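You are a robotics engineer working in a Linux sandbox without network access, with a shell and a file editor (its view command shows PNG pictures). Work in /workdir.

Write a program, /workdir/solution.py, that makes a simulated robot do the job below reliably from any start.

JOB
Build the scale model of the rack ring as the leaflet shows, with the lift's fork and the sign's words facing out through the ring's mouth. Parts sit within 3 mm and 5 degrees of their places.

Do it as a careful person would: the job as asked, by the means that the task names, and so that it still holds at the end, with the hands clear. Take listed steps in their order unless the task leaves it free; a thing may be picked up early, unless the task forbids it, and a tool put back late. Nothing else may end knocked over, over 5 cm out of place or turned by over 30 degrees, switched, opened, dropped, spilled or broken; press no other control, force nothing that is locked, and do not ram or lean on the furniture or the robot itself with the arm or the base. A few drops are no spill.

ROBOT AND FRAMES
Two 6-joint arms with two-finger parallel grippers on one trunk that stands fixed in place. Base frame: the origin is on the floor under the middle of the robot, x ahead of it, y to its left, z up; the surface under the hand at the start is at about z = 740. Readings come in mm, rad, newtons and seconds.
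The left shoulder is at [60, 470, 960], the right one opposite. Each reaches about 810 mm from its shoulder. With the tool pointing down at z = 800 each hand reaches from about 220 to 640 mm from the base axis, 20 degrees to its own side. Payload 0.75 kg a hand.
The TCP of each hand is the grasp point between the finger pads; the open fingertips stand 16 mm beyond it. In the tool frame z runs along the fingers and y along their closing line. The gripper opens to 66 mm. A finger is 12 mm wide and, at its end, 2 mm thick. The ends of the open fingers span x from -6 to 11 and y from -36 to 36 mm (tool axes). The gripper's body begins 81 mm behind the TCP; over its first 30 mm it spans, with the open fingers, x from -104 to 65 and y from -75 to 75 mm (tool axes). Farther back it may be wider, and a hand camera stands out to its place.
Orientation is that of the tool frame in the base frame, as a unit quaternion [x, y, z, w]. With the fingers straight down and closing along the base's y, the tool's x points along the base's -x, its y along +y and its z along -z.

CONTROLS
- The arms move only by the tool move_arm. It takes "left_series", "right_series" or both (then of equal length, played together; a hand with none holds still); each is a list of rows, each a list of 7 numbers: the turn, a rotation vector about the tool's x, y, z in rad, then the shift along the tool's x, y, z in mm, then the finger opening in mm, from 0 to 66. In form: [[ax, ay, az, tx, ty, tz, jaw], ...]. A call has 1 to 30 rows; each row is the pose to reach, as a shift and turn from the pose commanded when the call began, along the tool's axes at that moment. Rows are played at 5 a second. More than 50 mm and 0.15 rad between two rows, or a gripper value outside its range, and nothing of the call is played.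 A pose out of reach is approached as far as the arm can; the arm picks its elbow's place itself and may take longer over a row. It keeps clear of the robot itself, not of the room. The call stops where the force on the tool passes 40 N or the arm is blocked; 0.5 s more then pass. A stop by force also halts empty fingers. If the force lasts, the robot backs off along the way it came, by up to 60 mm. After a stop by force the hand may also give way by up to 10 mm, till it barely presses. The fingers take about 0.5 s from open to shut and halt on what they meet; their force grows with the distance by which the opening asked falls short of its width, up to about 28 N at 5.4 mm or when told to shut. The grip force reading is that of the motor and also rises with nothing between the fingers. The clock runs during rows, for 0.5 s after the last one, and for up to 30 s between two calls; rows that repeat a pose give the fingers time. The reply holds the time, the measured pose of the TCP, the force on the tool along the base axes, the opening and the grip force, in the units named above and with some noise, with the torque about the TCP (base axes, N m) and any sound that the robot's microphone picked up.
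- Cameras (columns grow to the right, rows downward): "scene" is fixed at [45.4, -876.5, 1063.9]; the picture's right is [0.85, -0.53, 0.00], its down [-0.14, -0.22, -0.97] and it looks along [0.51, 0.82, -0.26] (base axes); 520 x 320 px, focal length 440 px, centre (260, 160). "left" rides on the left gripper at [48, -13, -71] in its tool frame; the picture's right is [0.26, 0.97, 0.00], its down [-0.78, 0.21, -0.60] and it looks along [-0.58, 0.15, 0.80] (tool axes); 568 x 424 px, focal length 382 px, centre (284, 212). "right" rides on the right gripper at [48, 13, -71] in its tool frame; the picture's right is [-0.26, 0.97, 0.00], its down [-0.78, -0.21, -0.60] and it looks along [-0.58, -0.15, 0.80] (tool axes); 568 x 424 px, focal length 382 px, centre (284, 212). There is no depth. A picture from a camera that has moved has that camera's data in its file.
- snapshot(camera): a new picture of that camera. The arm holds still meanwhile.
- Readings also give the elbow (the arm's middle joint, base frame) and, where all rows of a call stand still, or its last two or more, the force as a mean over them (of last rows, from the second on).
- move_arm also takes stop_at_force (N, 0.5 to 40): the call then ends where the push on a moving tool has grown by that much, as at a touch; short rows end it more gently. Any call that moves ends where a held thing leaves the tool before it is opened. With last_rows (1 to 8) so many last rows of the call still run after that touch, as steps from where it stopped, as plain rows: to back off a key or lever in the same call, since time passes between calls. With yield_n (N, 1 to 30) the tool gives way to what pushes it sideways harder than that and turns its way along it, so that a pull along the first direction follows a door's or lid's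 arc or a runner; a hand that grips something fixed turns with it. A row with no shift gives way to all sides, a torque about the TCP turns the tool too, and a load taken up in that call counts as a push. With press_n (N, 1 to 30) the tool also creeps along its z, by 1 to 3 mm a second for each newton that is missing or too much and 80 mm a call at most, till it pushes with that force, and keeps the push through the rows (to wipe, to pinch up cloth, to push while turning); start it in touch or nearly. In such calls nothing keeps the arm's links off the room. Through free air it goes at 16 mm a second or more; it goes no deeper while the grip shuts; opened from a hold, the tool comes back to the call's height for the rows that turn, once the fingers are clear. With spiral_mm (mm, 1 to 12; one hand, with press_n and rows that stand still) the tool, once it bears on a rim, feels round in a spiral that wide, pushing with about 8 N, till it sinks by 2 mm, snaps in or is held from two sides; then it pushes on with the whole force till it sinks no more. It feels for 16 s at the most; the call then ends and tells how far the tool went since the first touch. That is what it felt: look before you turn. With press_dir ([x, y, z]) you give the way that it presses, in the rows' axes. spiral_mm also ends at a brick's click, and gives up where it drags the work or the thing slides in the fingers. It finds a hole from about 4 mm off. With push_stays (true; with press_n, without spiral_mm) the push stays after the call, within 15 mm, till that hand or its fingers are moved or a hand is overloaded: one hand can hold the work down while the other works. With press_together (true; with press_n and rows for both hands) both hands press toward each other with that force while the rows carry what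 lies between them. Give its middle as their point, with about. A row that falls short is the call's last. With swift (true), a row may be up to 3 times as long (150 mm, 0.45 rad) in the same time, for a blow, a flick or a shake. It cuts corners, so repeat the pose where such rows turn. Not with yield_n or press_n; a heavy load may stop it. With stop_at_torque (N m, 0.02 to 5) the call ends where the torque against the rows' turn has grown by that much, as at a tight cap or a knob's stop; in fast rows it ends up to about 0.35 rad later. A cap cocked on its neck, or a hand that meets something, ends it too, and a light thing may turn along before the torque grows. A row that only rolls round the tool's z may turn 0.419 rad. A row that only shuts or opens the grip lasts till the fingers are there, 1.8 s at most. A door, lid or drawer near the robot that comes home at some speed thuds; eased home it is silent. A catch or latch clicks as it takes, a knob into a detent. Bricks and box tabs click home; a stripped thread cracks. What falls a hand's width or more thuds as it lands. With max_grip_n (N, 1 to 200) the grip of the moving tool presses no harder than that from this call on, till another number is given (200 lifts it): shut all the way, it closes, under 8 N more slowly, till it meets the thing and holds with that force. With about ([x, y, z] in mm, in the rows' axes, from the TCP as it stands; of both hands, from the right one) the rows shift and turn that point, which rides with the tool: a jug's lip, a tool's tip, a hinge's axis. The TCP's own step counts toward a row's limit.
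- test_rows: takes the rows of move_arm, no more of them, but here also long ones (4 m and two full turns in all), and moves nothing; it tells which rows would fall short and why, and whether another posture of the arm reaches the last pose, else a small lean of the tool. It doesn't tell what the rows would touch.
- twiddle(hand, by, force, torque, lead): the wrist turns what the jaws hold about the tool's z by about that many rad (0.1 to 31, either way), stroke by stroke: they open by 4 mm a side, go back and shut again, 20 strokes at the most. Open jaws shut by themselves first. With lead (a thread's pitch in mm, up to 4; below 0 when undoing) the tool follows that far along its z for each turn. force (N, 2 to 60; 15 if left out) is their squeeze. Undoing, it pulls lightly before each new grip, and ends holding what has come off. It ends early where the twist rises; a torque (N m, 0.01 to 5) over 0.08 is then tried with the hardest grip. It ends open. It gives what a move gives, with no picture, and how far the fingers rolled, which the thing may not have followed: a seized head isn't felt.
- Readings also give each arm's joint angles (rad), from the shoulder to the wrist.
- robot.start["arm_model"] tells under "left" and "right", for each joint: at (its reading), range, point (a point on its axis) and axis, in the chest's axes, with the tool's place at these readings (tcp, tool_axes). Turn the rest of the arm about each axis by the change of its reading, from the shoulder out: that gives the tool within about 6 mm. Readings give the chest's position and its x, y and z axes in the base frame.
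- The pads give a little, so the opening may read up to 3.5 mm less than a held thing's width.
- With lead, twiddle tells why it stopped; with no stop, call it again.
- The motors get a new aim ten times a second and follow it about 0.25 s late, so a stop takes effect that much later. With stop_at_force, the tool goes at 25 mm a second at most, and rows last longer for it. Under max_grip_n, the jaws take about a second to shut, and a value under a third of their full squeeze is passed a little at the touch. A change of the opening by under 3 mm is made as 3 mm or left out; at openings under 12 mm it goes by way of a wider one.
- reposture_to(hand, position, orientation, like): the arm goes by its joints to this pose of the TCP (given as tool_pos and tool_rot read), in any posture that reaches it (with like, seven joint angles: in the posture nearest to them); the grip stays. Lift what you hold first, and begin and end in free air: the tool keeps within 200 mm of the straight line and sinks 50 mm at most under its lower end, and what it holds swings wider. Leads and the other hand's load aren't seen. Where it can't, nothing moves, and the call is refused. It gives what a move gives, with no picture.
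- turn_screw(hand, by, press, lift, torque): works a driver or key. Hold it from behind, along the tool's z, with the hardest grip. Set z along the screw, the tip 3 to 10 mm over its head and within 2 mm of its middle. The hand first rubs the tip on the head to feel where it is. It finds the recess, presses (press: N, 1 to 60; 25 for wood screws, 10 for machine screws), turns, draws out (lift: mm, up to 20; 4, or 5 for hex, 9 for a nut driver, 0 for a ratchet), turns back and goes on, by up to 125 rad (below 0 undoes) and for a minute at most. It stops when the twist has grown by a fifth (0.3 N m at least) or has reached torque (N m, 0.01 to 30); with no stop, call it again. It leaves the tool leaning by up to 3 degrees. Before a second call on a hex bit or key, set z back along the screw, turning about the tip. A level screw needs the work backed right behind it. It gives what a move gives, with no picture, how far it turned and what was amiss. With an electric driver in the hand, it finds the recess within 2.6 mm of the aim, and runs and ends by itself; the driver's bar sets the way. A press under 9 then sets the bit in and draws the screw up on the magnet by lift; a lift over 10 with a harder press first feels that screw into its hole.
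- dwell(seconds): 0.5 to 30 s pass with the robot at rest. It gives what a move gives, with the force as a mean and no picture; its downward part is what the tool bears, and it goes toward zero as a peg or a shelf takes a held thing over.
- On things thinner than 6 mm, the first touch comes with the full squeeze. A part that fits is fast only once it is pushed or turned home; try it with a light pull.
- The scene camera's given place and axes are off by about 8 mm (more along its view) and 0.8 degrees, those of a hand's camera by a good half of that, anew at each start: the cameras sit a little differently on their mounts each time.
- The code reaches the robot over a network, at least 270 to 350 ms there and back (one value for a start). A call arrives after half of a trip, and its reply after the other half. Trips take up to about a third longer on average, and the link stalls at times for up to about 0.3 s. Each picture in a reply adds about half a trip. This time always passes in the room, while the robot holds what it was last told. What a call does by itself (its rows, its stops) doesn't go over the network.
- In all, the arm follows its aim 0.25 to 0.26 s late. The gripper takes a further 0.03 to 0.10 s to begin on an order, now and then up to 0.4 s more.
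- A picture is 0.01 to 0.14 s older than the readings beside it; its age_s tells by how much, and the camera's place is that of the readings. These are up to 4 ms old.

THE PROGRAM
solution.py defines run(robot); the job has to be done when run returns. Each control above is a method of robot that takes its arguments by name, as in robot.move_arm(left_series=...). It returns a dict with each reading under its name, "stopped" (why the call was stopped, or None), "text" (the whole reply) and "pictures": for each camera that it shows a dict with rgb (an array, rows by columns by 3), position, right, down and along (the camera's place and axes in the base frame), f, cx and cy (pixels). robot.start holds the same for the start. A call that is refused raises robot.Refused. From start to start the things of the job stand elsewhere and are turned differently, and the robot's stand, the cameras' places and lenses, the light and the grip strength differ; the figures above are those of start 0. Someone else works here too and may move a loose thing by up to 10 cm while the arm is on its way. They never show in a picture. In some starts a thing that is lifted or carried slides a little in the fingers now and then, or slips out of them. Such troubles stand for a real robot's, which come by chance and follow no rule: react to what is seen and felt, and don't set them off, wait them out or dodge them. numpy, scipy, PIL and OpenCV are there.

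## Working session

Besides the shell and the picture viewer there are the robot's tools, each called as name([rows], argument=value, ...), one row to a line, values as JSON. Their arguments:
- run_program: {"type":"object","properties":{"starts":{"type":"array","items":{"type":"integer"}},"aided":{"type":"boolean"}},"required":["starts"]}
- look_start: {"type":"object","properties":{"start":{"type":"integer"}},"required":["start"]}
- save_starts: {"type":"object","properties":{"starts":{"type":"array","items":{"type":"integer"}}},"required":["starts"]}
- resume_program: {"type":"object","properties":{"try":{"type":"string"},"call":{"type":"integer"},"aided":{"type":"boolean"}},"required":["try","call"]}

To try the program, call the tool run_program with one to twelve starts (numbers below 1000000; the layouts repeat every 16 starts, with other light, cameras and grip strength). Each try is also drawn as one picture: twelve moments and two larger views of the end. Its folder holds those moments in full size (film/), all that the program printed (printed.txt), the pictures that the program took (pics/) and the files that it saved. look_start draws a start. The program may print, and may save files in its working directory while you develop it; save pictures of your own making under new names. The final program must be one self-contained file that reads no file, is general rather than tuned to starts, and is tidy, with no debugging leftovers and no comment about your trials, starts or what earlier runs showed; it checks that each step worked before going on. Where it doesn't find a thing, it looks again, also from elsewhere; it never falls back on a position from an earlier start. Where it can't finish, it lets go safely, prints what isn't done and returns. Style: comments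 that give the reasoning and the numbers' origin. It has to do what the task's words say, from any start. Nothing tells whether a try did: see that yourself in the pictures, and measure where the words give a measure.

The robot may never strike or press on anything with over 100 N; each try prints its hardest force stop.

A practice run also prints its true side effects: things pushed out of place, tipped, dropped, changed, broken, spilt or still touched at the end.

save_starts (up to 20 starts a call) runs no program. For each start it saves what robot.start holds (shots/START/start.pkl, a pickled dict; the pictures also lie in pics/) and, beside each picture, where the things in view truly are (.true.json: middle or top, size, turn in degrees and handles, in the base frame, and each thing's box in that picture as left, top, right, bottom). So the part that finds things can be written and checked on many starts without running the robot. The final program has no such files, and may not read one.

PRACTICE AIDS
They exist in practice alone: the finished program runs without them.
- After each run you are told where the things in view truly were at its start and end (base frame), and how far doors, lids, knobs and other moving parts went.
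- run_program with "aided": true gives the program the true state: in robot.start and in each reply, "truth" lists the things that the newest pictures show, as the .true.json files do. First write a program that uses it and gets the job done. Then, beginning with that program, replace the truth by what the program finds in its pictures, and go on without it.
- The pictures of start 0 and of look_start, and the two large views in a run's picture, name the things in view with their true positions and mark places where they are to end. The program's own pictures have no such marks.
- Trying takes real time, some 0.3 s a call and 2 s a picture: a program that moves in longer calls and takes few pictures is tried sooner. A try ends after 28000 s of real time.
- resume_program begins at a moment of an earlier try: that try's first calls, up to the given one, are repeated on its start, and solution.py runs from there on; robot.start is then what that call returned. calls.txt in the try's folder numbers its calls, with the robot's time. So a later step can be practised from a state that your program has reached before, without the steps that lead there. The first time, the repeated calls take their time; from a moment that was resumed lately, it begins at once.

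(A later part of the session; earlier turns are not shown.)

```bash
cd /workdir; cat src/j_look.py
```

```text
# ======================================================================================
# Looking: what the pictures tell about the arms and the things
# ======================================================================================

# Spreads for Vars: three turns (degrees) and three shifts (mm).
UNCALIBRATED = (4, 4, 4, 15, 15, 15)  # a camera, by the task's figures
CALIBRATED = (0.2, 0.2, 0.2, 0.9, 0.9, 0.9)  # a tool, by the scatter that the calibration leaves
MOUNTED = (0.6, 0.6, 0.6, 6, 6, 8)  # a camera on its hand, by the task's figures
REMOTE = (0.35, 0.35, 0.35, 1.6, 1.6, 1.6)  # one tool against the other
SURVEYED = (0.3, 0.3, 0.7, 2.5, 2.5, 0.9)  # the board, against a calibrated tool
RELEASED = (2.5, 2.5, 2, 2.5, 2.5, 2)  # a part that may or may not sit in its place
GRIPPED = (1.5, 6, 2, 3, 0.7, 3)  # tool axes: the fingers leave it free to slide and to swing about y
SLIPPED = (2, 18, 2, 6, 0.7, 6)
TABLE_AREA = (200, 850, -660, 660)  # all that the arms can reach


def standing(thing):
    """The spreads for a thing on a level top; the smaller it is, the less sure is its yaw."""
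    return 0.3, 0.3, 900 / thing.shape.radius, 5, 5, 0.9


class View:
    """A hand camera's picture, with how both arms stood when it was taken."""

    def __init__(self, arms, arm, picture):
        self.arm, self.picture = arm, picture
        self.reads, self.widths = {a: a.read for a in arms}, {a: a.width for a in arms}

    def tool(self, arm):
        return arm.tool(self.reads[arm])

    def camera(self):
        return self.tool(self.arm) @ self.arm.mount

    def hand(self, arm, chain):
        """The shapes of a hand that can show in the picture, its tool being placed by this chain."""
        fingers = [(shape, chain + [Var(shift(Y * sign * self.widths[arm] / 2))]) for sign, shape in FINGERS.items()]
        return fingers if arm is self.arm else fingers + [(PALMS[arm.side], chain)]

    def past_fingers(self):
        """The pixels that the camera's own fingers leave free."""
        free = np.ones(self.picture.size[::-1], np.uint8)
        for shape, chain in self.hand(self.arm, [Var(inv(self.arm.mount))]):
            for solid in shape.solids[:2]:
                corners = self.picture.project(carry(product(chain), solid.corners))
                cv2.fillConvexPoly(free, cv2.convexHull(corners.astype(np.int32)), 0)
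        return cv2.erode(free, np.ones((7, 7))) > 0

    def shows(self, P, cameras, steepness, distance=1000):
        """Which points such a picture shows from each camera pose, seen at least so steeply from above."""
        rays, uv = P - cameras[..., None, :3, 3], self.picture.project(carry(inv(cameras), P))
        u, v = np.moveaxis(uv.clip(0, self.picture.size - 1).astype(int), -1, 0)
        near = norm(rays) < np.minimum(distance, -rays[..., 2] / np.sin(steepness))
        return self.picture.inside(uv) & self.past_fingers()[v, u] & near


class Scene:
    """The bench as chains of Vars; doubts gives the spreads of the things that a fit may move.

    The worker's present pose is taken as exact, so that things are found where that arm will meet them."""

    def __init__(self, bench, doubts, worker=None):
        self.worker, self.tools, self.chains = worker, {}, {}
        self.holders = {arm.load: arm for arm in bench.arms if arm.load}
        for thing in bench.known():
            doubt = doubts.get(thing)
            if thing in self.holders:
                hold = self.holders[thing].hold
                pivot = pose(hold[:3, :3], PINCH)
                self.chains[thing] = [Var(pivot, doubt), Var(inv(pivot) @ hold)]
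            elif thing.seat is not None:
                self.chains[thing] = self.chains[bench.board] + [Var(thing.seat, doubt)]
                self.chains[thing][1].prior = seat_of(thing.place)
            else:
                self.chains[thing] = [Var(thing.T, doubt)]
                self.chains[thing][0].prior = flat(*thing.T[:2, 3], thing.floor, yaw_of(thing.T))

    def tool(self, view, arm):
        key = arm, view.reads[arm].tobytes()
        if key not in self.tools:
            exact = arm is self.worker and np.abs(view.reads[arm] - arm.read).max() < 0.002
            self.tools[key] = Var(view.tool(arm), None if exact else CALIBRATED if self.worker in (arm, None) else REMOTE)
        return self.tools[key]

    def chain(self, thing, view):
        return ([self.tool(view, self.holders[thing])] if thing in self.holders else []) + self.chains[thing]

    def sights(self, views, things):
        """A Sight of each of the things in each view that shows any of it."""
        sights = []
        for view in views:
            camera = [self.tool(view, view.arm), Var(view.arm.mount)]
            hands = [(*part, 0.8) for arm in view.reads for part in view.hand(arm, [self.tool(view, arm)])]
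            for thing in things:
                others = [(other.shape, self.chain(other, view), -0.3) for other in self.chains if other is not thing]
                sight = Sight(view.picture, camera, thing.shape, self.chain(thing, view), hands + others)
                sight.choose()
                sight.view, sight.thing = view, thing
                sights += [sight] * bool(sight.weight.sum() > 2)
        return sights

    def own_var(self, thing):
        return self.chains[thing][0 if thing in self.holders else -1]

    def keep(self):
        """Take the fitted poses as the true ones."""
        for thing, chain in self.chains.items():
            if thing in self.holders:
                self.holders[thing].hold = product(chain)
                thing.T = self.holders[thing].tool() @ product(chain)
            else:
                thing.T = product(chain)
                if thing.seat is not None:
                    thing.seat = chain[-1].T


class Lookout(Bench):
    def look(self, arm):
        reply = self.robot.dwell(seconds=0.5)  # a resting arm still creeps a little, so both are read anew
        for either in self.arms:
            either.note(reply)
        return View(self.arms, arm, Picture(self.robot.snapshot(camera=arm.side)["pictures"][arm.side]))

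    def look_from(self, arm, Q, cost=0):
        """A view from the cheapest of these postures, the way there counted in; in a list, which may be empty."""
        for q in Q[np.argsort(cost + np.abs(Q - arm.posture()).max(1))[:4]]:
            try:
                self.travel(arm, q, OPEN)
            except NoWay:
                continue
            return [self.look(arm)]
        return []

    def peek(self, arm, target, distance, steepness=(50, 90)):
        return self.look_from(arm, self.viewpoints(arm, np.asarray(target, float), distance, steepness))

    def measure(self, views, doubts, worker):
        """Refine the poses of these things. Returns those that the pictures speak against; then nothing is changed."""
        fits = []
        for reaches in ((5, 3, 2), (18, 11, 6, 3, 2)):
            scene = Scene(self, doubts, worker)
            sights = scene.sights(views, doubts)
            for thing in doubts:
                own = [s for s in sights if s.thing is thing and s.view.arm is worker]
                if own:
                    jog(scene.own_var(thing), own)
            for view in (view for view in views if view.arm is not worker):
                for camera in aim_search([s for s in sights if s.view is view], 0.02, 0.006, most=1):
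                    scene.tool(view, view.arm).T = camera @ inv(view.arm.mount)
            if sights:
                fit(sights, reaches)
            seen = {thing: support([s for s in sights if s.thing is thing]) for thing in doubts}
            shares = {thing: share for thing, (due, share) in seen.items() if due > 12 or len(doubts) == 1}
            fits.append((sum(shares.values()), [thing for thing in shares if shares[thing] < 0.5], scene))
            if min(shares.values(), default=1) > 0.64:  # a true fit finds 65 to 90 % of the edges
                break
        _, amiss, scene = max(fits, key=lambda result: result[0])
        if not amiss:
            scene.keep()
        return amiss

    # ---- Calibration: the readings are off by a constant angle in each joint, and the board shows by how much

    def find_board(self):
        for (x, y), arm in itertools.product(((450, 0), (350, 150), (350, -150), (550, 200), (550, -200)), self.arms):
            for view in self.peek(arm, (x, y, TABLE), (380, 460)):
                chart = Chart([view], TABLE_AREA, 5.0)
                for T, quarter in itertools.product(chart.candidates(self.board.shape, 1, TABLE, 2), (0, 2, 1, 3)):
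                    self.board.T = T @ turn(Z * quarter * np.pi / 2)  # its square outline fits four ways
                    if self.take_bearing(view):
                        return
                self.board.T = None
        raise Trouble("the board wasn't found")

    def take_bearing(self, view):
        """Find the camera's pose over the board from the picture alone, and calibrate with it."""
        best = None
        camera = Var(view.camera(), UNCALIBRATED)
        fingers = [(*part, 1.5) for part in view.hand(view.arm, [camera, Var(inv(view.arm.mount))])]
        sight = Sight(view.picture, [camera], self.board.shape, [Var(self.board.T)], fingers)
        for camera.T in aim_search([sight], 0.16, 0.1, blur=4.0):
            covariance = fit([sight], (14, 8, 4, 2))
            due, share = support([sight])
            if due > 100 and share > 0.6 and colour_match([sight], 0) > 0.6 and (best is None or share > best[0]):
                best = share, inv(self.board.T) @ camera.T, covariance
        if best:
            self.bearings.append((view, *best[1:]))
            self.fit_arms()
        return best is not None

    def fit_mount(self, arm, views):
        """The camera's place on the hand, from the fingers' edges."""
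        camera = Var(arm.given_mount, MOUNTED)
        sights = [Sight(view.picture, [camera], shape, chain) for view in views for shape, chain in view.hand(arm, [])]
        moves = shift(grid(within(18, 1.2), within(15, 1.2), within(24, 2)))
        camera.T = inv(moves[scan(sights[:4], moves, 4.0).argmax()]) @ camera.T
        covariance = fit(sights, (10, 6, 3, 2))
        arm.mount, self.mounts[arm] = camera.T, (camera.T, whitener(covariance, 0.1, 0.15))

    def fit_arms(self):
        """Least squares for the board's place and, per arm, its offsets, its tilt and its camera's mount."""
        views, cameras, covariances = zip(*self.bearings)
        weights = np.array([whitener(covariance, 0.03, 0.2) for covariance in covariances])
        reads, cameras = np.array([view.reads[view.arm] for view in views]), np.array(cameras)

        def residuals(x):
            self.board.T, parts = flat(*x[:2], TABLE, x[2]), []
            for arm, values in zip(self.arms, x[3:].reshape(2, -1)):
                mount, weight = self.mounts[arm]
                arm.offset, arm.tilt, arm.mount = values[:6], values[6:8], nudged(mount, values[8:])
                own = np.array([view.arm is arm for view in views])
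                if own.any():
                    misses = gap(self.board.T @ cameras[own], arm.tool(reads[own]) @ arm.mount)
                    parts.append((weights[own] @ misses[..., None]).ravel())
                parts += [values[:8] / DEG / [1, 0.7, 0.7, 3, 2, 3, 0.4, 0.4], weight @ values[8:]]
            return np.concatenate(parts)

        x = np.r_[self.board.T[:2, 3], yaw_of(self.board.T), *(np.r_[a.offset, a.tilt, np.zeros(6)] for a in self.arms)]
        for loss in ("linear", "soft_l1"):
            x = least_squares(residuals, x, x_scale="jac", loss=loss, f_scale=2, max_nfev=30).x
        residuals(x)

    def calibrate(self):
        """Seven bearings per arm, from postures as unlike as possible, bring the tools to within about 1 mm."""
        self.bearings, self.mounts = [], {}
        for arm in self.arms:
            self.fit_mount(arm, [View(self.arms, arm, arm.lens)])
            arm.rest()
        self.park(self.arms[1])
        self.find_board()
        for arm in self.arms:
            self.park(self.other(arm))
            tried = [arm.posture()]
            for _ in range(14):
                Q = self.viewpoints(arm, self.board.T[:3, 3], (240, 360), (35, 90))
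                novelty = norm((Q[:, None] - tried) * [2, 2, 2, 1, 1.5, 0.5]).min(1)
                for view in self.look_from(arm, Q, -4 * novelty):
                    tried.append(arm.posture())
                    self.take_bearing(view)
                views = [view for view, *_ in self.bearings if view.arm is arm]
                if len(views) == 7:
                    break
            if len(views) < 4:
                raise Trouble(f"the {arm.side} arm couldn't be calibrated")
            self.fit_mount(arm, views)
            self.fit_arms()
        return [view for view, *_ in self.bearings]

    # ---- Finding things

    def rate(self, thing, T, views, reaches=(5, 3, 2)):
        """Fit a standing thing from a guess. Returns how well the pictures bear it out (0 to 1), and its pose."""
        thing.T = T
        scene = Scene(self, {thing: standing(thing)})
        sights = sorted(scene.sights(views, [thing]), key=lambda s: -s.weight.sum())[:6]
        thing.T = None
        if not sights:
            return 0.0, T
        fit(sights, reaches)
        due, share = support(sights)
        return share * due / (due + 5) * min(1.0, 0.1 + 1.5 * colour_match(sights)), product(scene.chains[thing])

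    def search(self, things, views, area=TABLE_AREA):
        """Look for these things, standing anywhere in the area; those that aren't found are left without a pose."""
        chart = Chart(views, area, 1.5)
        for thing in things:
            thing.T = None
        for thing in things:
            rated = [(0.0, None)]
            for T in chart.candidates(thing.outline, thing.turns, thing.floor, 14):
                middle = carry(T, thing.shape.centre)
                if all(other.shape.distance(carry(inv(other.T), middle)) > 6 for other in self.known()):
                    rated.append(self.rate(thing, T, views))
                if rated[-1][0] > 0.62:
                    break
            score, T = max(rated, key=lambda result: result[0])
            thing.T = T if score > 0.58 else None

    def find_leaflet(self):
        """It only has to be kept clear of. Its outline is searched for behind the board, facing the robot."""
        leaflet, middle, views = self.things["leaflet"], flat(800, 0, TABLE, -90 * DEG), []
        moves = changes(grid([0], [0], within(30, 2), within(300, 15), within(160, 6), [0]))
        behind = carry(inv(middle @ moves) @ self.board.T, self.board.shape.corners[:4])[..., 1].max(1) < -105
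        moves = moves[behind]
        for arm in self.arms[::-1] * 3:
            views += self.peek(arm, (760, self.board.T[1, 3] + 0.15 * SHOULDER[arm.side][1], 800), (360, 480), (25, 55))
            sights = [Sight(view.picture, [Var(view.camera())], leaflet.shape, [Var(middle)]) for view in views]
            score, leaflet.T = max((self.rate(leaflet, middle @ moves[k], views, (10, 6, 3))
                                    for k in np.argsort(-scan(sights, moves, 4.0, -300))[:12]), key=lambda result: result[0])
            if score > 0.65 and len(views) > 1:
                break

    def find_in_holder(self, views):
        """The mast and the sign stand in their holder; the stripe tells which of the sign's faces has the words."""
        base = self.things["holder"].T @ shift(0, 0, HOLDER_PLATE)
        sign = base @ shift(0, HOLDER_SIGN_AT, 0)
        for name, guesses in (("mast", [base]), ("sign", [sign, sign @ turn(Z * np.pi)])):
            thing = self.things[name]
            if thing.T is None:
                thing.floor = TABLE + HOLDER_PLATE
                score, T = max((self.rate(thing, T, views) for T in guesses), key=lambda result: result[0])
                thing.T = T if score > 0.4 else None

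    def survey(self):
        views = self.calibrate()
        self.find_leaflet()
        held = [self.things["mast"], self.things["sign"]]
        for count in (5, 3, 3, 3):
            self.sweep(views, TABLE_AREA, count)
            self.search([thing for thing in self.things.values() if thing.T is None and thing not in held], views)
            if self.things["holder"].T is not None:
                self.find_in_holder(views)
            if len(self.known()) == len(self.things):
                break
        else:
            raise Trouble("not found: " + ", ".join(name for name, thing in self.things.items() if thing.T is None))
        self.unseen, self.bearings = [], []
        # The table's edges aren't known, but it is there between the things that stand on it.
        self.table_top = ConvexHull(np.vstack([carry(thing.T, thing.dots)[:, :2] for thing in self.known()])).equations

    def sweep(self, views, area, count):
        """Add so many views per free arm, each aimed to cover the most of what has been seen the least."""
        cells = grid(np.arange(*area[:2], 30), np.arange(*area[2:], 30), [TABLE + 20])
        for arm in self.arms[::-1]:
            near = norm(cells[:, :2] - SHOULDER[arm.side][:2]) < 760
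            if arm.load or not near.any():
                continue
            self.park(self.other(arm))
            own = View(self.arms, arm, arm.lens)
            own.widths[arm] = OPEN
            for _ in range(count):
                seen = sum(view.shows(cells, view.camera(), 35 * DEG, 500) * (1 if view.arm is arm else 0.7) for view in views)
                Q = self.viewpoints(arm, self.rng.choice(cells, 4000), (290, 400), (45, 90), most=300)
                gain = own.shows(cells, forward(arm.side, Q) @ arm.mount, 35 * DEG, 500) @ (near * 0.35 ** seen)
                views += self.look_from(arm, Q, -8 * gain / (gain.max(initial=0) + 1e-9))


def whitener(covariance, degrees, mm):
    """The matrix that turns a pose's error into standard deviations, with a floor under the covariance."""
    return np.linalg.cholesky(np.linalg.inv(covariance + np.diag(np.repeat([degrees * DEG, mm], 3) ** 2))).T
```

```bash
cd /workdir; cat tools/x_log.py tools/rep.py; cat src/d_parts.py
```

```text
# ---- development harness (not part of the final program)
import pickle, time, traceback
np.set_printoptions(precision=2, suppress=True, linewidth=220)
_LOG = []; _CTX = dict(clock=0, calls=0, snaps=0, n=0, truth=[], force=0, text='')
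_U = np.r_[[1 / DEG] * 3, 1, 1, 1]
def log(*a):
    with open('log.txt', 'a') as f: print(f"[{_CTX['calls']} {_CTX['clock']:.0f}s]", *a, file=f)
def state_of(b):
    return dict(things={n: (t.T, t.seat, getattr(t, 'place', None), t.floor) for n, t in b.things.items()},
                arms={a.side: {k: (v.name if k == 'load' and v else v) for k, v in vars(a).items() if k not in ('robot', 'lens')} for a in b.arms},
                filled={k: v.name for k, v in b.filled.items()}, table_top=getattr(b, 'table_top', None), unseen=len(b.unseen))
def restore(b, st):
    for n, (T, seat, place, floor) in st['things'].items():
        t = b.things[n]; t.T, t.seat, t.floor = T, seat, floor
        if isinstance(t, Part): t.place = place
    for a in b.arms:
        vars(a).update(st['arms'][a.side]); a.load = a.load and b.things[a.load]
    b.filled = {k: b.things[v] for k, v in st['filled'].items()}; b.table_top = st['table_top']
    if not st['unseen']: b.unseen = []
class Tap:
    def __init__(self, robot): self.r, self.start, self.Refused = robot, robot.start, robot.Refused
    def __getattr__(self, name):
        def call(**k):
            r = getattr(self.r, name)(**k)
            _CTX['calls'] += 1; _CTX['clock'] = r.get('clock', _CTX['clock']); _CTX['reply'] = r
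            if name == 'snapshot': _CTX['snaps'] += 1; _CTX['truth'] = r.get('truth', [])
            if r.get('stopped'): log('STOPPED', name, r['text'][:600])
            else:
                extra = [l for l in r['text'].split('\n') if any(w in l.lower() for w in ('sound', 'thud', 'click', 'heard', 'crack'))]
                if extra: log('HEARD', extra)
            return r
        return call
def wrap(cls, name, before=None, after=None):
    f = getattr(cls, name)
    def g(self, *a, **k):
        c = before(self, *a, **k) if before else None
        r = f(self, *a, **k)
        if after: after(self, r, c, *a, **k)
        return r
    setattr(cls, name, g)
def _look(self, view, c, arm): view.index = _CTX['snaps']
wrap(Lookout, 'look', after=_look)
def pack(views): return [(v.arm.side, v.index, {a.side: r for a, r in v.reads.items()}, {a.side: w for a, w in v.widths.items()}) for v in views]
def _m0(self, views, doubts, worker, *a, **k):
    _CTX['n'] += 1
    pickle.dump(dict(state=state_of(self), views=pack(views), doubts={t.name: d for t, d in doubts.items()}, worker=worker.side, truth=_CTX['truth']), open(f"m_{_CTX['n']:03d}.pkl", 'wb'))
    return {t: t.T for t in doubts}
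def _m1(self, amiss, old, views, doubts, worker, *a, **k):
    sc = Scene(self, doubts, worker); ss = sc.sights(views, doubts); out = []
    for t in doubts:
        sup = ' '.join('%d/%.2f' % support([s for s in ss if s.thing is t and s.view is v]) for v in views)
        out.append(f"{t.name[:8]} {sup} {gap(t.T, old[t]) * _U if t.T is not None and old[t] is not None else None}")
    log(f"m{_CTX['n']}", 'AMISS ' + str([t.name for t in amiss]) if amiss else '', ' | '.join(out))
wrap(Lookout, 'measure', _m0, _m1)
def _s0(self, by): return self.tool()
def _s1(self, r, T, by):
    d = gap(self.tool(), T) * _U
    log('   slide', np.array(by), '->', d[3:], 'F', _CTX['reply'][self.side + '_contact_force'], 'z %.1f' % (self.load.T[2, 3] if self.load else self.tool()[2, 3]))
wrap(Arm, 'slide', _s0, _s1)
def _c0(self, steps): return self.read, self.tool()
def _c1(self, r, c, steps):
    if VERBOSE: log('    creep', (steps * 1e3).round(1), '->', ((self.read - c[0]) * 1e3).round(1), 'lag', (self.lag() * 1e3).round(0), 'd', gap(self.tool(), c[1])[3:].round(1))
    _CTX['creeps'] = _CTX.get('creeps', 0) + 1
wrap(Arm, 'creep', _c0, _c1)
VERBOSE = True
def _h0(self, *a): _CTX['creeps'] = 0
def _h1(self, r, c, frame, goal, gate, depth):
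    m = gap(self.tool() @ frame, goal) * _U; R = rot(-Z * yaw_of(goal))
    log('  home_in depth', depth, r, 'creeps', _CTX['creeps'], 'off', R @ m[:3], R @ m[3:])
wrap(Arm, 'home_in', _h0, _h1)
wrap(Arm, 'glide', after=lambda self, r, c, T, pace, **k: log('  glide miss', gap(self.tool(), T) * _U))
wrap(Arm, 'grip', _s0 and (lambda self, j: self.tool()), lambda self, r, T, j: log('  grip', np.array(j), 'width', self.width, 'force', _CTX['reply'][self.side + '_finger_force'], 'moved', gap(self.tool(), T) * _U))
wrap(Bench, 'travel', after=lambda self, r, c, arm, goal, *a, **k: log('  travel', arm.side, 'to', arm.tool()[:3, 3], 'miss', gap(arm.tool(), forward(arm.side, goal)) * _U, 'width', arm.width))
wrap(Builder, 'pick', lambda self, m: log('PICK', m.part.name, m.arm.side, 'cost %.1f' % m.cost, 'lean %.0f' % np.degrees(np.arccos(-m.grasp[2, 2])), 'at', m.part.T[:3, 3], 'spot', None if m.spot is None else m.spot[:3, 3]))
wrap(Builder, 'lower', after=lambda self, h, c, *a, **k: log('  lowered to', h))
wrap(Builder, 'insert', lambda self, arm, *a: log('INSERT', arm.load.name, arm.load.place))
wrap(Builder, 'set_down', lambda self, arm, spot: log('SET DOWN', arm.load.name, spot[:3, 3]))
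wrap(Builder, 'sits', after=lambda self, r, c, p: log('SITS', p.name, r, None if p.seat is None else gap(p.seat, seat_of(p.place)) * _U, 'vs partner', gap(p.T, self.target(p)) * _U))
def _f0(self, place):
    log('======== ADVANCE', place); pickle.dump(state_of(self), open(f"cp_{_CTX['calls']}_{place.replace(' ', '')}.pkl", 'wb'))
wrap(Builder, 'advance', _f0)
def _sv(self, r, c):
    for t in self.things.values(): log('  found', t.name, t.T[:3, 3], '%.0f' % (yaw_of(t.T) / DEG))
wrap(Lookout, 'survey', after=_sv)
_print = print
def print(*a, **k):
    if 'file' not in k: log('PRINT', *a)
    _print(*a, **k)
_run = run
RESUME = None
def run(robot):
    t0 = time.time()
    pickle.dump({k: v for k, v in robot.start.items()}, open('start.pkl', 'wb'))
    try:
        if RESUME:
            st = pickle.load(open(RESUME, 'rb')); start = robot.start
            tap = Tap(robot); tap.start = pickle.load(open(RESUME.rsplit('/', 1)[0] + '/start.pkl', 'rb'))
            pickle.dump(tap.start, open('start.pkl', 'wb'))
            Lookout.survey = lambda self: restore(self, st)
            _run(tap)
        else:
            _run(Tap(robot))
    except Exception:
        log(traceback.format_exc()); _print('CRASH', traceback.format_exc().strip().split('\n')[-1])
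    log('END real %.0f s' % (time.time() - t0), _CTX['snaps'], 'pictures')
# offline replay of a logged measure call
exec(open('/workdir/tools/dev.py').read())
import json
_h=open('/workdir/tools/x_log.py').read(); exec(_h[_h.index('def state_of'):_h.index('class Tap')])
_U=np.r_[[1/DEG]*3,1,1,1]
class _R: pass
_B={}
def bench(run):
    if run not in _B:
        r=_R(); r.start=load(f'/workdir/runs/{run}/start.pkl'); _B[run]=Builder(r)
    return _B[run]
def picture(run,index):
    fs=sorted((f for f in glob.glob(f'/workdir/runs/{run}/pics/*.png') if not os.path.basename(f).startswith('000_')),key=lambda f:int(os.path.basename(f).split('_')[0]))
    f=fs[index-1]; j=json.load(open(f[:-3]+'json')); j['rgb']=cv2.imread(f)[...,::-1]
    return Picture(j)
def unpack(run,b,packed):
    arms={a.side:a for a in b.arms}; views=[]
    for side,index,reads,widths in packed:
        v=View(b.arms,arms[side],picture(run,index))
        v.reads={a:(a.read if np.array_equal(a.read,reads[s]) else reads[s]) for s,a in arms.items()}; v.widths={a:widths[s] for s,a in arms.items()}; views.append(v)
    return views
def replay(run,n):
    m=load(f'/workdir/runs/{run}/m_{n:03d}.pkl'); b=bench(run); restore(b,m['state'])
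    doubts={b.things[k]:v for k,v in m['doubts'].items()}
    return b,unpack(run,b,m['views']),doubts,next(a for a in b.arms if a.side==m['worker'])
def show(run,ns,scale=1.5,cols=2,name='view/a.png'):
    ims=[]
    for n in ns:
        b,views,doubts,w=replay(run,n); got={}
        keep=Scene.keep; sup=support
        init=Scene.__init__
        def spy(self,*a,**k): init(self,*a,**k); got['scene']=self
        Scene.__init__=spy
        amiss=b.measure(views,doubts,w); Scene.__init__=init
        ss=got['scene'].sights(views,doubts)
        for v in views:
            own=[s for s in ss if s.view is v]
            im=draw(own,scale) if own else cv2.resize(v.picture.rgb,None,fx=scale,fy=scale)
            cv2.putText(im,f'm{n} {v.arm.side} '+str([t.name for t in amiss]),(5,18),0,0.6,(255,255,0),2); ims.append(im)
    sheet(ims,cols,name)
if __name__=='__main__' and len(sys.argv)>2 and sys.argv[0].endswith('rep.py'): show(sys.argv[1],list(map(int,sys.argv[2:])))
# ======================================================================================
# The kit. Outer sizes are nominal, details are measured from close-up pictures (to about 0.1 mm).
# Each part's origin is the middle of its underside. The ring's mouth is the board's -y.
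# ======================================================================================

DECK = 12.0  # the board's top above the table
FIELDS = {"green": -30, "right": 30, "back": 90, "left": 150, "red": 210}  # degrees round the stud
PEG_RADIUS, PIN_RADIUS = 119.45, 105.2  # of the circles that pegs and top pins stand on
PEGS = np.vstack([arc(PEG_RADIUS, a - 10, a + 10, 1) for a in FIELDS.values()])
RACK_RADIUS, RACK_HEIGHT = 100.7, 108.0  # ring's centre to a section's origin; top of its caps
BAYS, BAY_IN, BAY_OUT = (-20, 0, 20), 93.0, 117.4
SOCKET_DEPTH, COLLAR_TOP, SLEEVE_AT, TRAY_AT, TRAY_FLOOR, SLOT_DEPTH = 15.0, 38.0, 22.1, -14.0, 3.0, 6.0
HOLDER_PLATE, HOLDER_SIGN_AT = 4.0, 62.0


def board_shape():
    s = Shape(4.0)
    s.prism(square(280), 2, DECK, (0.2, 0.3, 1))
    for name, a in FIELDS.items():
        outer, inner = (at_height(arc(r, a - 29.06, a + 29.06, 8), DECK) for r in (132.45, 80.07))
        s.curve(outer)
        s.curve(inner)
        s.line(outer[0], inner[0])
        s.line(outer[-1], inner[-1])
        if name in ("red", "green"):
            s.patch(name, at_height(arc(100, a - 22, a + 22, 5), DECK))
    s.spacing = 1.5
    for at in PEGS:
        s.prism(at + circle(2.42, 12), DECK, DECK + 6, (0.5, 0.5, 0), rounded=True)
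    s.prism(square(11.8), DECK, DECK + 5.3, (1, 0.5, 0.5))
    s.prism(square(11.8), DECK + 5.3, DECK + 7.05, (0, 0, 1), top=square(10.3))
    return s.done()


def bay_frame(angle):
    """A frame at the ring's centre, seen from a rack section, whose y runs through this bay."""
    return shift(0, -RACK_RADIUS, 0) @ turn(Z * angle * DEG)


@functools.cache
def rack_shape(colour, pin_bay=None):
    s = Shape(2.0)
    outer, inner = (arc(r, 90 - 29.35, 90 + 29.35, 6) - [0, RACK_RADIUS] for r in (128.4, 84.0))
    for k in (0, 2, 4):
        s.prism(np.r_[outer[k:k + 3], inner[k:k + 3:2]], 0, 2.8, (0, 0, 0))
    for z, weight in ((2.8, 1), (0, 0.3)):
        s.curve(at_height(outer, z), weight)
        s.curve(at_height(inner, z), weight)
        for k in (0, -1):
            s.line(np.r_[outer[k], z], np.r_[inner[k], z], weight)
    for at in arc(PEG_RADIUS, 80, 100, 1) - [0, RACK_RADIUS]:
        s.loop(at_height(at + circle(2.8, 12), 2.8), 0.5)
    for a in BAYS:
        s.prism(rect(-15.25, 15.25, BAY_IN, BAY_OUT), 2.8, RACK_HEIGHT, (0, 0.4, 1), place=bay_frame(a))
        s.prism(rect(-10, 10, BAY_IN - 8, BAY_IN), 8, 103, (0, 0, 0), place=bay_frame(a))  # bins jut out here
        s.patch("pale", carry(bay_frame(a), grid((-9, 9), (99, 111), [RACK_HEIGHT])))
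    if pin_bay:
        s.spacing, at = 1.2, bay_frame(pin_bay) @ shift(0, PIN_RADIUS, 0)
        s.prism(circle(1.88, 12), RACK_HEIGHT, RACK_HEIGHT + 10, (1, 1, 0), place=at, rounded=True)
    rim = np.r_[arc(123.5, 64, 74, 2), arc(123.5, 86, 94, 2), arc(123.5, 106, 116, 2), arc(88, 65, 115, 6)]
    s.patch(colour, at_height(rim - [0, RACK_RADIUS], 2.8))
    return s.done()


def pedestal_shape():
    s = Shape(1.2)
    s.prism(circle(21), 0, 2.8, (0.3, 0, 1))
    s.prism(circle(14.9), 2.8, 26.1, (0.3, 1, 1), rounded=True)
    s.loop(at_height(square(12.25), 26.1))
    s.patch("pale", at_height(circle(11.5, 8), 26.1))
    return s.done()


def mast_shape():
    s = Shape(1.2)
    s.prism(square(8.2), 0, 3, (0.5, 0.5, 0.5), top=square(12.2))
    s.prism(square(12.2), 3, 34.5, (0, 1, 0))
    s.prism(square(18.05), 34.5, 37.8, (1, 0.5, 1))
    s.prism(square(12.2), 37.8, 85, (0.5, 1, 1))
    s.prism(square(12.2), 85, 88, (0, 0.3, 0.7), top=square(8.2))
    return s.done()


def fork_shape():
    s = Shape(1.2)
    s.prism(square(19.8) + [0, SLEEVE_AT], 0, 18, (0.6, 1, 1))
    s.loop(at_height(square(12.5) + [0, SLEEVE_AT], 18))
    s.prism(rect(-13, 13, 4, 12.1), 0, 2.8, (0.5, 0, 1))
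    s.prism(rect(-13, 13, -32, 4), 0, 7.55, (0.6, 0.6, 1))
    s.loop(at_height(rect(-10.75, 10.75, -29.75, 1.75), 7.55))
    s.patch("orange", grid((-5, 5), (-22, -14, -6), [7.6]))
    return s.done()


def bin_shape():
    s = Shape(1.2)
    s.prism(rect(-8.5, 8.5, -13.6, 13.6), 0, 16.4, top=rect(-9.95, 9.95, -15, 15), rounded=True)
    s.loop(at_height(rect(-8.4, 8.4, -13.45, 13.45), 16.4), 0.5)
    s.patch("blue", grid((-5, 5), (-9, 0, 9), [16.5]))
    return s.done()


def beam_shape():
    s = Shape(2.0)
    s.prism(rect(-75.5, 75.5, -11.05, 11.05), 0, 8.9, (0.6, 0.6, 1))
    s.loop(at_height(rect(-40.85, 40.85, -1.87, 1.87), 8.9))
    s.spacing = 1.0
    for x in (-67.55, 67.55):
        s.loop(at_height(circle(2.78, 12) + [x, 0], 8.9))
    s.patch("pale", grid((-55, -25, 25, 55), (-6.5, 6.5), [8.9]))
    return s.done()


def sign_shape():
    """The words are on the -y face, under an orange stripe."""
    s = Shape(1.5)
    s.prism(rect(-40, 40, -1.6, 1.6), 0, 31.8)
    s.line([-40, -1.61, 27.7], [40, -1.61, 27.7])
    s.patch("orange", grid(np.linspace(-35, 35, 8), [-1.61], [29.8]), -Y)
    return s.done()


def holder_shape():
    """The screwed-down plate that holds the mast (at its origin) and the sign."""
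    s = Shape(3.0)
    s.prism(rect(-49.9, 49.9, -16.8, 73), 0, HOLDER_PLATE, (0.3, 0, 1))
    s.prism(square(21.7), HOLDER_PLATE, 17.6)
    s.prism(rect(-34.7, 34.7, -6.75, 6.75) + [0, HOLDER_SIGN_AT], HOLDER_PLATE, 11.2, (0.5, 0.5, 0.5))
    s.patch("dark", grid((-30, 30), (-8, 12, 42), [HOLDER_PLATE]))
    return s.done()


def leaflet_shape():
    """A card that leans back at 60 degrees. A fit may take its printed frame for its edge, hence the plumper body."""
    s = Shape(8.0, 12)
    side = np.array([[-96.5, 0], [96.5, 0], [56.5, 265]])
    s.body(*(np.c_[[x] * 3, side + [[-10, 0], [0, 0], [-5, 8]]] for x in (-218, 218)), (0, 0, 0))
    s.loop(np.array([[-210, *side[0]], [210, *side[0]], [210, *side[2]], [-210, *side[2]]]))
    return s.done()


# ======================================================================================
# The hand, in the tool's frame: outer sizes from the task, the rest measured from pictures
# ======================================================================================

PINCH = np.array([3.5, 0, 11.0])  # middle of the patch where the fingertips bear on a thing


def finger_shape(sign):
    """The finger on the side of that sign, as it stands with the jaws shut."""
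    def ring(z, x0, x1, y0, y1):
        return at_height(rect(x0, x1, y0, y1) * [1, sign], z)

    s = Shape(1.5)
    tip, middle = ring(14.85, -1.17, 8.84, -0.05, 1.58), ring(-30, -17.0, 17.3, 4.96, 22.98)
    middle[0, 1] = 4.35 * sign
    s.body(tip, middle, (0, 0, 0))
    for a, b, weight in ((tip[0], tip[1], 1), (tip[0], middle[0], 1), (tip[1], middle[1], 0.5), (tip[2], middle[2], 1)):
        s.line(a, b, weight)
    s.body(middle, ring(-60, -27.5, 21, 7.8, 28), (0, 0, 0))
    s.body(ring(-60, -27.5, 21, 7.8, 28), ring(-81, -20, 20, 7.5, 28), (0, 0, 0))
    knuckle = circle(10, 12) + [16.7, -48]
    s.body(*(np.c_[knuckle[:, 0], [y * sign] * 12, knuckle[:, 1]] for y in (7.2, 28)), (0, 0, 0))
    return s.done()


def palm_shape(side):
    s = Shape(50.0)
    s.prism(rect(-24, 24, -75, 75), -101, -76)
    s.prism(rect(-28, 28, -25, 25), -215, -101)
    s.prism(rect(-105, -40, -23, 23), -135, -102)
    s.prism(square(20) + [54, 15 * SENSE[side]], -90, -70)
    return s.done()


def hand_balls(side, jaw):
    """The hand as balls (x, y, z, radius), for keeping clear of things."""
    finger = [(x, y, z, r) for z, y, r, xs in (
        (13.6, 1, 1.6, (0.3, 3.8, 7.3)), (10, 2.2, 2.3, (-0.6, 3.5, 7.6)), (5, 3.6, 3.3, (-1.5, 3, 7.5)),
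        (-1, 5.4, 4.5, (-2.5, 2.5, 7.5)), (-8, 7.5, 6, (-4, 2, 8)), (-17, 10, 8, (-6, 1, 8)),
        (-28, 13.5, 10.5, (-8, 0, 8)), (-43, 17, 12, (-11, 2, 16)), (-57, 18, 13, (-16, 0, 14)),
        (-73, 18, 14, (-10, 10))) for x in xs]
    finger = np.array(finger) + [0, jaw / 2, 0, 0]
    rail = grid((-9, 9), np.linspace(-63, 63, 7), [-90], [18])
    rest = [(54, 15 * SENSE[side], -80, 15), (34, 9 * SENSE[side], -86, 10), (-42, 0, -118, 18)]
    return np.vstack([finger, finger * [1, -1, 1, 1], rail, rest, grid((-66, -88), (-9, 9), [-118], [22]),
                      grid([0], [0], (-130, -165, -200), [38])])


FINGERS = {sign: finger_shape(sign) for sign in (1, -1)}
PALMS = {side: palm_shape(side) for side in SHOULDER}
```

```bash
cd /workdir; cat src/e_fit.py; sed -n 1,97p src/a_geom.py
```

```text
# ======================================================================================
# Fitting shapes to pictures by their edges
# ======================================================================================

class Var:
    """A pose that a fit may change, with what is known of it beforehand.

    spread is the doubt in its three turns (degrees) and its three shifts (mm); None holds it fixed."""

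    def __init__(self, T, spread=None):
        self.T, self.prior, self.spread, self.free = T, T, spread, spread is not None
        if self.free:
            self.info = np.diag((np.asarray(spread) * np.repeat([DEG, 1], 3)) ** -2)


def product(chain):
    T = np.eye(4)
    for var in chain:
        T = T @ var.T
    return T


def leverage(chain, P, direction, index):
    """How far the nudges of a chain's free Vars move world points along the given directions."""
    J, parent = np.zeros((len(P), 6 * len(index))), np.eye(4)
    for var in chain:
        here = parent @ var.T
        if var in index:
            k, R = 6 * index[var], parent[:3, :3]
            J[:, k:k + 6] += np.c_[np.cross(P - here[:3, 3], direction) @ R, direction @ R]
        parent = here
    return J


def soften(edges, blur):
    """Blur a field of edges so that a lone edge keeps its size, and no crowd of them passes 1."""
    pairs = np.ascontiguousarray(edges, np.complex64)[..., None].view(np.float32)
    soft = cv2.GaussianBlur(pairs, (0, 0), blur).view(np.complex64)[..., 0] * blur * 2.5
    return soft / np.maximum(np.abs(soft), 1)


class Picture:
    """One picture, with its gradients in brightness and two colour differences."""

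    # Colour differences are weighted up: white parts on pale wood differ mostly in hue.
    MIX = np.array([[0.333, 0.333, 0.333], [0.7, -0.7, 0], [0.5, 0.5, -1.0]], np.float32)

    def __init__(self, shot):
        self.rgb = np.asarray(shot["rgb"], np.uint8)
        self.f, self.c = float(shot["f"]), np.array([shot["cx"], shot["cy"]]) - 0.5
        axes = np.c_[shot["right"], shot["down"], shot["along"]]
        self.given = pose(Rotation.from_matrix(axes).as_matrix(), shot["position"])
        self.size = np.array(self.rgb.shape[1::-1])
        image = cv2.GaussianBlur(self.rgb.astype(np.float32) @ self.MIX.T, (0, 0), 0.6)
        self.gx = cv2.Sobel(image, -1, 1, 0, scale=1 / 8)
        self.gy = cv2.Sobel(image, -1, 0, 1, scale=1 / 8)
        self.grain = max(0.7, float(np.percentile(np.hypot(norm(self.gx), norm(self.gy)), 40)))
        self.glare = cv2.erode(cv2.blur(self.rgb[..., 1], (3, 3)), np.ones((5, 5))) > 245  # white shows no edge here
        self.fields = {}

    def thin(self):
        """Edges, one pixel wide, as numbers of size up to 1 whose angle is twice their normal's.

        Summed along a shape's edges, true edges then add up while clutter cancels out."""
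        g = (self.gx * self.gx - self.gy * self.gy).sum(2) + 2j * (self.gx * self.gy).sum(2)
        full, angle = np.sqrt(np.abs(g)).astype(np.float32), np.angle(g).astype(np.float32) / 2
        rows, columns = np.indices(full.shape, np.float32)
        size = np.maximum(full - 1.8 * self.grain, 0)
        for sign in (1, -1):
            size *= full >= cv2.remap(full, columns + sign * np.cos(angle), rows + sign * np.sin(angle), cv2.INTER_LINEAR)
        return size / (size + 2) * np.exp(2j * angle)

    def field(self, blur):
        if blur not in self.fields:
            self.fields[blur] = np.pad(soften(self.thin, blur), 1)
        return self.fields[blur]

    def agreement(self, uv, normal, blur):
        """From -1 to 1: how well the picture shows an edge with this normal at these pixels."""
        at = np.clip(np.rint(uv).astype(int) + 1, 0, self.size + 1)
        return (self.field(blur)[at[..., 1], at[..., 0]] * (normal[..., 0] - 1j * normal[..., 1]) ** 2).real

    def project(self, P):
        """Pixels of points given in the camera's frame."""
        return self.f * P[..., :2] / np.maximum(P[..., 2:], 1.0) + self.c

    def inside(self, uv, margin=2):
        return ((uv > margin) & (uv < self.size - 1 - margin)).all(-1)

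    def edges_near(self, uv, normal, reach, most=4):
        """The strongest edges across each normal: their offsets (px) and their credibility (0 to 1)."""
        steps = np.arange(-reach - 1, reach + 2)
        along = normal[:, ::-1] * [-1, 1]
        across, askew = 0, 0
        for side in (-1.2, 0, 1.2):  # a short stretch of the edge evens out grain and jags
            at = (uv + side * along)[:, None] + steps[:, None] * normal[:, None]
            gx, gy = (cv2.remap(g, at.astype(np.float32), None, cv2.INTER_CUBIC) for g in (self.gx, self.gy))
            across = across + (gx * normal[:, :1, None] + gy * normal[:, 1:, None]) / 3
            askew = askew + (gx * along[:, :1, None] + gy * along[:, 1:, None]) / 3
        across, askew = norm(across), norm(askew)[:, 1:-1]
        before, here, after = across[:, :-2], across[:, 1:-1], across[:, 2:]
        peak = (here >= before) & (here > after)
        offset = steps[1:-1] + 0.5 * (after - before) / np.maximum(2 * here - before - after, 1e-6)
        strength = np.maximum(here - 2 * askew - 1.2 * self.grain, 0) * peak
        # Sharpening leaves a faint echo beside each strong edge.
        strength *= here > 0.3 * cv2.dilate(here.astype(np.float32), np.ones((1, 7)))
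        best = np.argsort(-strength, 1)[:, :most]
        strength = np.take_along_axis(strength, best, 1)
        return np.take_along_axis(offset, best, 1).clip(-reach - 1, reach + 1), strength / (strength + 3.0)


class Sight:
    """One shape in one picture. Camera and shape are each placed by a chain of Vars."""

    def __init__(self, picture, camera, shape, chain, blockers=()):
        self.picture, self.camera, self.shape, self.chain = picture, camera, shape, chain
        self.blockers = blockers  # blockers: (shape, chain, mm to grow it by)

    def relative(self):
        return inv(product(self.camera)) @ product(self.chain)

    def unhidden(self, eye, P, keep):
        keep = keep[~self.shape.hides(eye, P[keep], -self.shape.plump)]
        here = product(self.chain)
        for other, chain, grow in self.blockers:
            if len(keep):
                to_other = inv(product(chain)) @ here
                keep = keep[~other.hides(carry(to_other, eye), carry(to_other, P[keep]), grow)]
        return keep

    def choose(self, margin=2):
        """Pick the edge points that can be seen, and weigh them by the length of edge they stand for."""
        shape, picture, M = self.shape, self.picture, self.relative()
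        eye, P = inv(M)[:3, 3], carry(M, shape.P)
        facing = np.einsum("nkd,nd->nk", shape.faces, eye - shape.P)
        keep = np.flatnonzero((P[:, 2] > 15) & picture.inside(picture.project(P), margin) & (facing.prod(1) <= 0))
        keep = self.unhidden(eye, shape.P, keep)
        uv = picture.project(P[keep])
        along = picture.project(carry(M, shape.P[keep] + 0.1 * shape.step[keep])) - uv
        length, along = 10 * norm(along), unit(along)
        weight = shape.weight[keep] * np.minimum(length / 4, 1)
        if len(keep) > 1:  # two edges within 2.5 px blur into one that lies at neither
            i, j = cKDTree(uv).query_pairs(4.0, output_type="ndarray").T
            apart = np.abs(cross2(along[i], uv[j] - uv[i]))
            close = (np.abs(cross2(along[i], along[j])) < 0.25) & (apart > 0.35) & (apart < 2.5)
            close &= shape.edge[keep[i]] != shape.edge[keep[j]]
            weight[np.unique(np.r_[i[close], j[close]])] *= 0.25
        self.keep, self.uv, self.weight = keep, uv, weight
        self.normal = along[:, ::-1] * [1, -1]

    def measure(self, reach):
        self.choose()
        self.offset = self.credit = np.zeros((0, 4))
        if len(self.keep):
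            self.offset, self.credit = self.picture.edges_near(self.uv, self.normal, reach)

    def errors(self, blur):
        """Per point: how far (px) the matching edge lies along the normal, and how sure the match is."""
        uv = self.picture.project(carry(self.relative(), self.shape.P[self.keep]))
        miss = self.offset - ((uv - self.uv) * self.normal).sum(1)[:, None]
        like = self.credit * np.exp(-0.5 * (miss / blur) ** 2)
        total = like.sum(1)
        return (like * miss).sum(1) / (total + 1e-9), total / (total + 0.12)

    def equations(self, index, sure, noise):
        """The px that each free Var's nudges move the points across their edges, and the points' weights."""
        C = product(self.camera)
        P = carry(product(self.chain), self.shape.P[self.keep])
        Pc = carry(inv(C), P)
        slope = np.c_[self.normal, -(self.normal * Pc[:, :2]).sum(1) / Pc[:, 2]] * self.picture.f / Pc[:, 2:]
        slope = slope @ C[:3, :3].T
        # Points of one edge share its errors, so a long edge counts less than its points.
        w, edge = self.weight * sure, self.shape.edge[self.keep]
        w = w / (1 + np.bincount(edge, w)[edge] / 12) / noise ** 2
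        return leverage(self.chain, P, slope, index) - leverage(self.camera, P, slope, index), w

    def colours(self):
        """For each coloured patch in view, its colour and whether the picture shows it there."""
        M, seen = self.relative(), []
        eye = inv(M)[:3, 3]
        P = np.array([p for _, p, _ in self.shape.patches]).reshape(-1, 3)
        uv = self.picture.project(carry(M, P))
        for k in self.unhidden(eye, P, np.flatnonzero(self.picture.inside(uv))):
            colour, point, normal = self.shape.patches[k]
            if unit(eye - point) @ normal > 0.25:
                rgb = cv2.getRectSubPix(self.picture.rgb, (3, 3), tuple(uv[k])).mean((0, 1))
                seen.append((colour, is_colour(colour, rgb)))
        return seen


def is_colour(name, rgb):
    """Told mostly by hue, with wide limits, as exposure and colour cast vary a lot."""
    hue, saturation, value = cv2.cvtColor(np.float32([[rgb]]), cv2.COLOR_RGB2HSV)[0, 0]
    return {"red": (hue < 16 or hue > 335) and saturation > 0.22, "orange": 10 < hue < 48 and saturation > 0.45,
            "green": 85 < hue < 170 and saturation > 0.15, "blue": 195 < hue < 250 and saturation > 0.3,
            "grey": saturation < 0.25, "pale": saturation < 0.25 and value > 50, "dark": saturation < 0.3 and value < 190}[name]


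def cross2(a, b):
    return a[..., 0] * b[..., 1] - a[..., 1] * b[..., 0]


def free_vars(sights):
    return {v: k for k, v in enumerate(dict.fromkeys(v for s in sights for v in s.camera + s.chain if v.free))}


def fit(sights, reaches):
    """Move the free Vars till the shapes' edges lie on the pictures' edges; returns their covariance.

    Every point is drawn softly to all edges near it, and the softness shrinks with the reach (px)."""
    index = free_vars(sights)
    for reach in reaches:
        for s in sights:
            s.measure(reach)
        for blur in np.geomspace(reach / 2, max(reach / 5, 0.6), 4):
            H = block_diag(*(v.info for v in index))
            g = H @ np.concatenate([gap(v.prior, v.T) for v in index])
            for s in sights:
                if len(s.keep):
                    miss, sure = s.errors(blur)
                    J, w = s.equations(index, sure, 0.6 * blur)
                    H += J.T @ (w[:, None] * J)
                    g += J.T @ (w * miss)
            for v, step in zip(index, np.linalg.solve(H, g).reshape(-1, 6)):
                v.T = nudged(v.T, step)
    return np.linalg.inv(H)


def support(sights):
    """How many points' worth of edge should show, and the share of it that does."""
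    due = found = 0.0
    for s in sights:
        s.measure(3)
        sure, glare = s.errors(0.9)[1], s.picture.glare[tuple(np.rint(s.uv).astype(int).T[::-1])]
        due, found = due + s.weight @ np.where(glare, 0.25 + 0.75 * sure, 1), found + s.weight @ sure
    return due, found / (due + 1e-9)


def colour_match(sights, unseen=1.0):
    """The share of patches that look right, for the colour that does worst; `unseen` where none is in view."""
    seen = [patch for s in sights for patch in s.colours()]
    return min((np.mean([right for name, right in seen if name == colour]) for colour, _ in seen), default=unseen)


def scan(sights, moves, blur, margin=-20):
    """How well the pictures would fit if the shape were moved so (poses in its own frame)."""
    score = np.zeros(len(moves))
    for s in sights:
        s.choose(margin)
        every = 1 + len(s.keep) // 100
        P, step, weight = s.shape.P[s.keep[::every]], s.shape.step[s.keep[::every]], s.weight[::every] * every
        for k in range(0, len(moves), 4000):
            M = s.relative() @ moves[k:k + 4000]
            uv = s.picture.project(carry(M, P))
            along = unit(s.picture.project(carry(M, P + 0.1 * step)) - uv)
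            score[k:k + 4000] += s.picture.agreement(uv, along[..., ::-1] * [1, -1], blur) @ weight
    return score


def jog(var, sights):
    """Try a shape's Var all over its wide doubts (2.5 mm or degrees and more), so that a fit begins at the right edges."""
    chain, pitch = sights[0].chain, np.repeat([1.2 / sights[0].shape.radius / DEG, 1.2], 3)
    rows = grid(*(within(1.6 * doubt, step) if doubt >= 2.5 else [0] for doubt, step in zip(var.spread, pitch)))
    tried, rest = changes(rows), product(chain[chain.index(var) + 1:])
    tried = pose(tried[:, :3, :3] @ var.T[:3, :3], var.T[:3, 3] + rows[:, 3:])
    score = scan(sights, inv(var.T @ rest) @ tried @ rest, 2.5) / (sum(s.weight.sum() for s in sights) + 10)
    var.T = tried[np.argmax(score - 0.015 * norm(rows / var.spread) ** 2)]


def aim_search(sights, turn_by, roll_by, blur=2.0, most=3):
    """The likeliest turns of the camera (up to so many rad) that bring the shapes onto the picture's edges."""
    for s in sights:
        s.choose()
    if sum(len(s.keep) for s in sights) < 5:
        return []
    picture, camera = sights[0].picture, product(sights[0].camera)
    P = np.vstack([carry(s.relative(), s.shape.P[s.keep]) for s in sights])
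    normal, weight = np.vstack([s.normal for s in sights]), np.hstack([s.weight for s in sights])
    some = np.linspace(0, len(P) - 1, min(len(P), 260)).astype(int)
    P, normal, weight = P[some], normal[some], weight[some]
    pitch = 1.5 * blur / picture.f
    spread = np.sqrt(np.mean(norm(picture.project(P) - picture.project(P).mean(0)) ** 2)) + 1
    pans = np.arange(-turn_by, turn_by + 1e-9, pitch)
    rolls = np.linspace(-roll_by, roll_by, 1 + 2 * int(np.ceil(roll_by * spread / (1.5 * blur))))
    axis = unit(P.mean(0))
    across = unit(np.cross(Y, axis))
    turns = Rotation.from_rotvec(grid(pans, pans) @ np.array([across, np.cross(axis, across)])).as_matrix()
    score = np.array([picture.agreement(picture.project((P @ rot(axis * roll).T) @ turns.transpose(0, 2, 1)),
                                        normal, blur) @ weight for roll in rolls])
    best = score.max(0).reshape(len(pans), -1).astype(np.float32)
    peaks = np.flatnonzero(best == cv2.dilate(best, np.ones((5, 5))))
    peaks = peaks[np.argsort(-best.flat[peaks])][:most]
    return [camera @ pose((turns[k] @ rot(axis * rolls[score[:, k].argmax()])).T) for k in peaks]


import collections
import functools
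import itertools

import cv2
import numpy as np
from scipy import fft
from scipy.linalg import block_diag
from scipy.optimize import least_squares
from scipy.sparse.csgraph import shortest_path
from scipy.spatial import ConvexHull, cKDTree
from scipy.spatial.transform import Rotation

# ======================================================================================
# Poses: 4 x 4 matrices, millimetres and radians
# ======================================================================================

DEG = np.pi / 180
X, Y, Z = np.eye(3)
TABLE = 740.0  # height of the table top, from the task


def pose(R=np.eye(3), p=(0, 0, 0)):
    T = np.zeros(np.broadcast_shapes(np.shape(R)[:-2], np.shape(p)[:-1]) + (4, 4))
    T[..., :3, :3], T[..., :3, 3], T[..., 3, 3] = R, p, 1
    return T


def rot(v):
    """Rotation matrix of a rotation vector."""
    return cv2.Rodrigues(np.asarray(v, float))[0]


def rotvec(R):
    return Rotation.from_matrix(R).as_rotvec()


def shift(*p):
    return pose(p=p if len(p) == 3 else p[0])


def turn(v):
    return pose(rot(v))


def flat(x, y, z, yaw):
    return pose(rot(Z * yaw), (x, y, z))


def changes(rows):
    """Poses from rows of three turns (degrees) and three shifts."""
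    return pose(Rotation.from_rotvec(rows[:, :3] * DEG).as_matrix(), rows[:, 3:])


def inv(T):
    back = T[..., :3, :3].swapaxes(-1, -2)
    return pose(back, -(back @ T[..., :3, 3:])[..., 0])


def carry(T, P):
    """Points P, given in the frame T (or in each of several frames), in T's parent frame."""
    return np.asarray(P, float) @ T[..., :3, :3].swapaxes(-1, -2) + (T[..., None, :3, 3] if T.ndim > 2 else T[:3, 3])


def nudged(T, d):
    """T turned about its own origin by d[:3] and shifted by d[3:], both in its parent's axes."""
    return pose(rot(d[:3]) @ T[:3, :3], T[:3, 3] + d[3:])


def gap(A, B):
    """The d for which nudged(B, d) is A."""
    turns = rotvec(A[..., :3, :3] @ B[..., :3, :3].swapaxes(-1, -2))
    return np.concatenate([turns, A[..., :3, 3] - B[..., :3, 3]], -1)


def norm(v):
    return np.sqrt(np.einsum("...i,...i", v, v))


def unit(v):
    v = np.asarray(v, float)
    return v / np.maximum(norm(v), 1e-9)[..., None]


def yaw_of(T):
    return np.arctan2(T[1, 0], T[0, 0])


def grid(*axes):
    return np.array(list(itertools.product(*axes)), float)


def within(most, step):
    """Evenly spaced values from -most to most, with 0 among them."""
    return np.linspace(-most, most, 1 + 2 * int(np.ceil(most / step)))
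```

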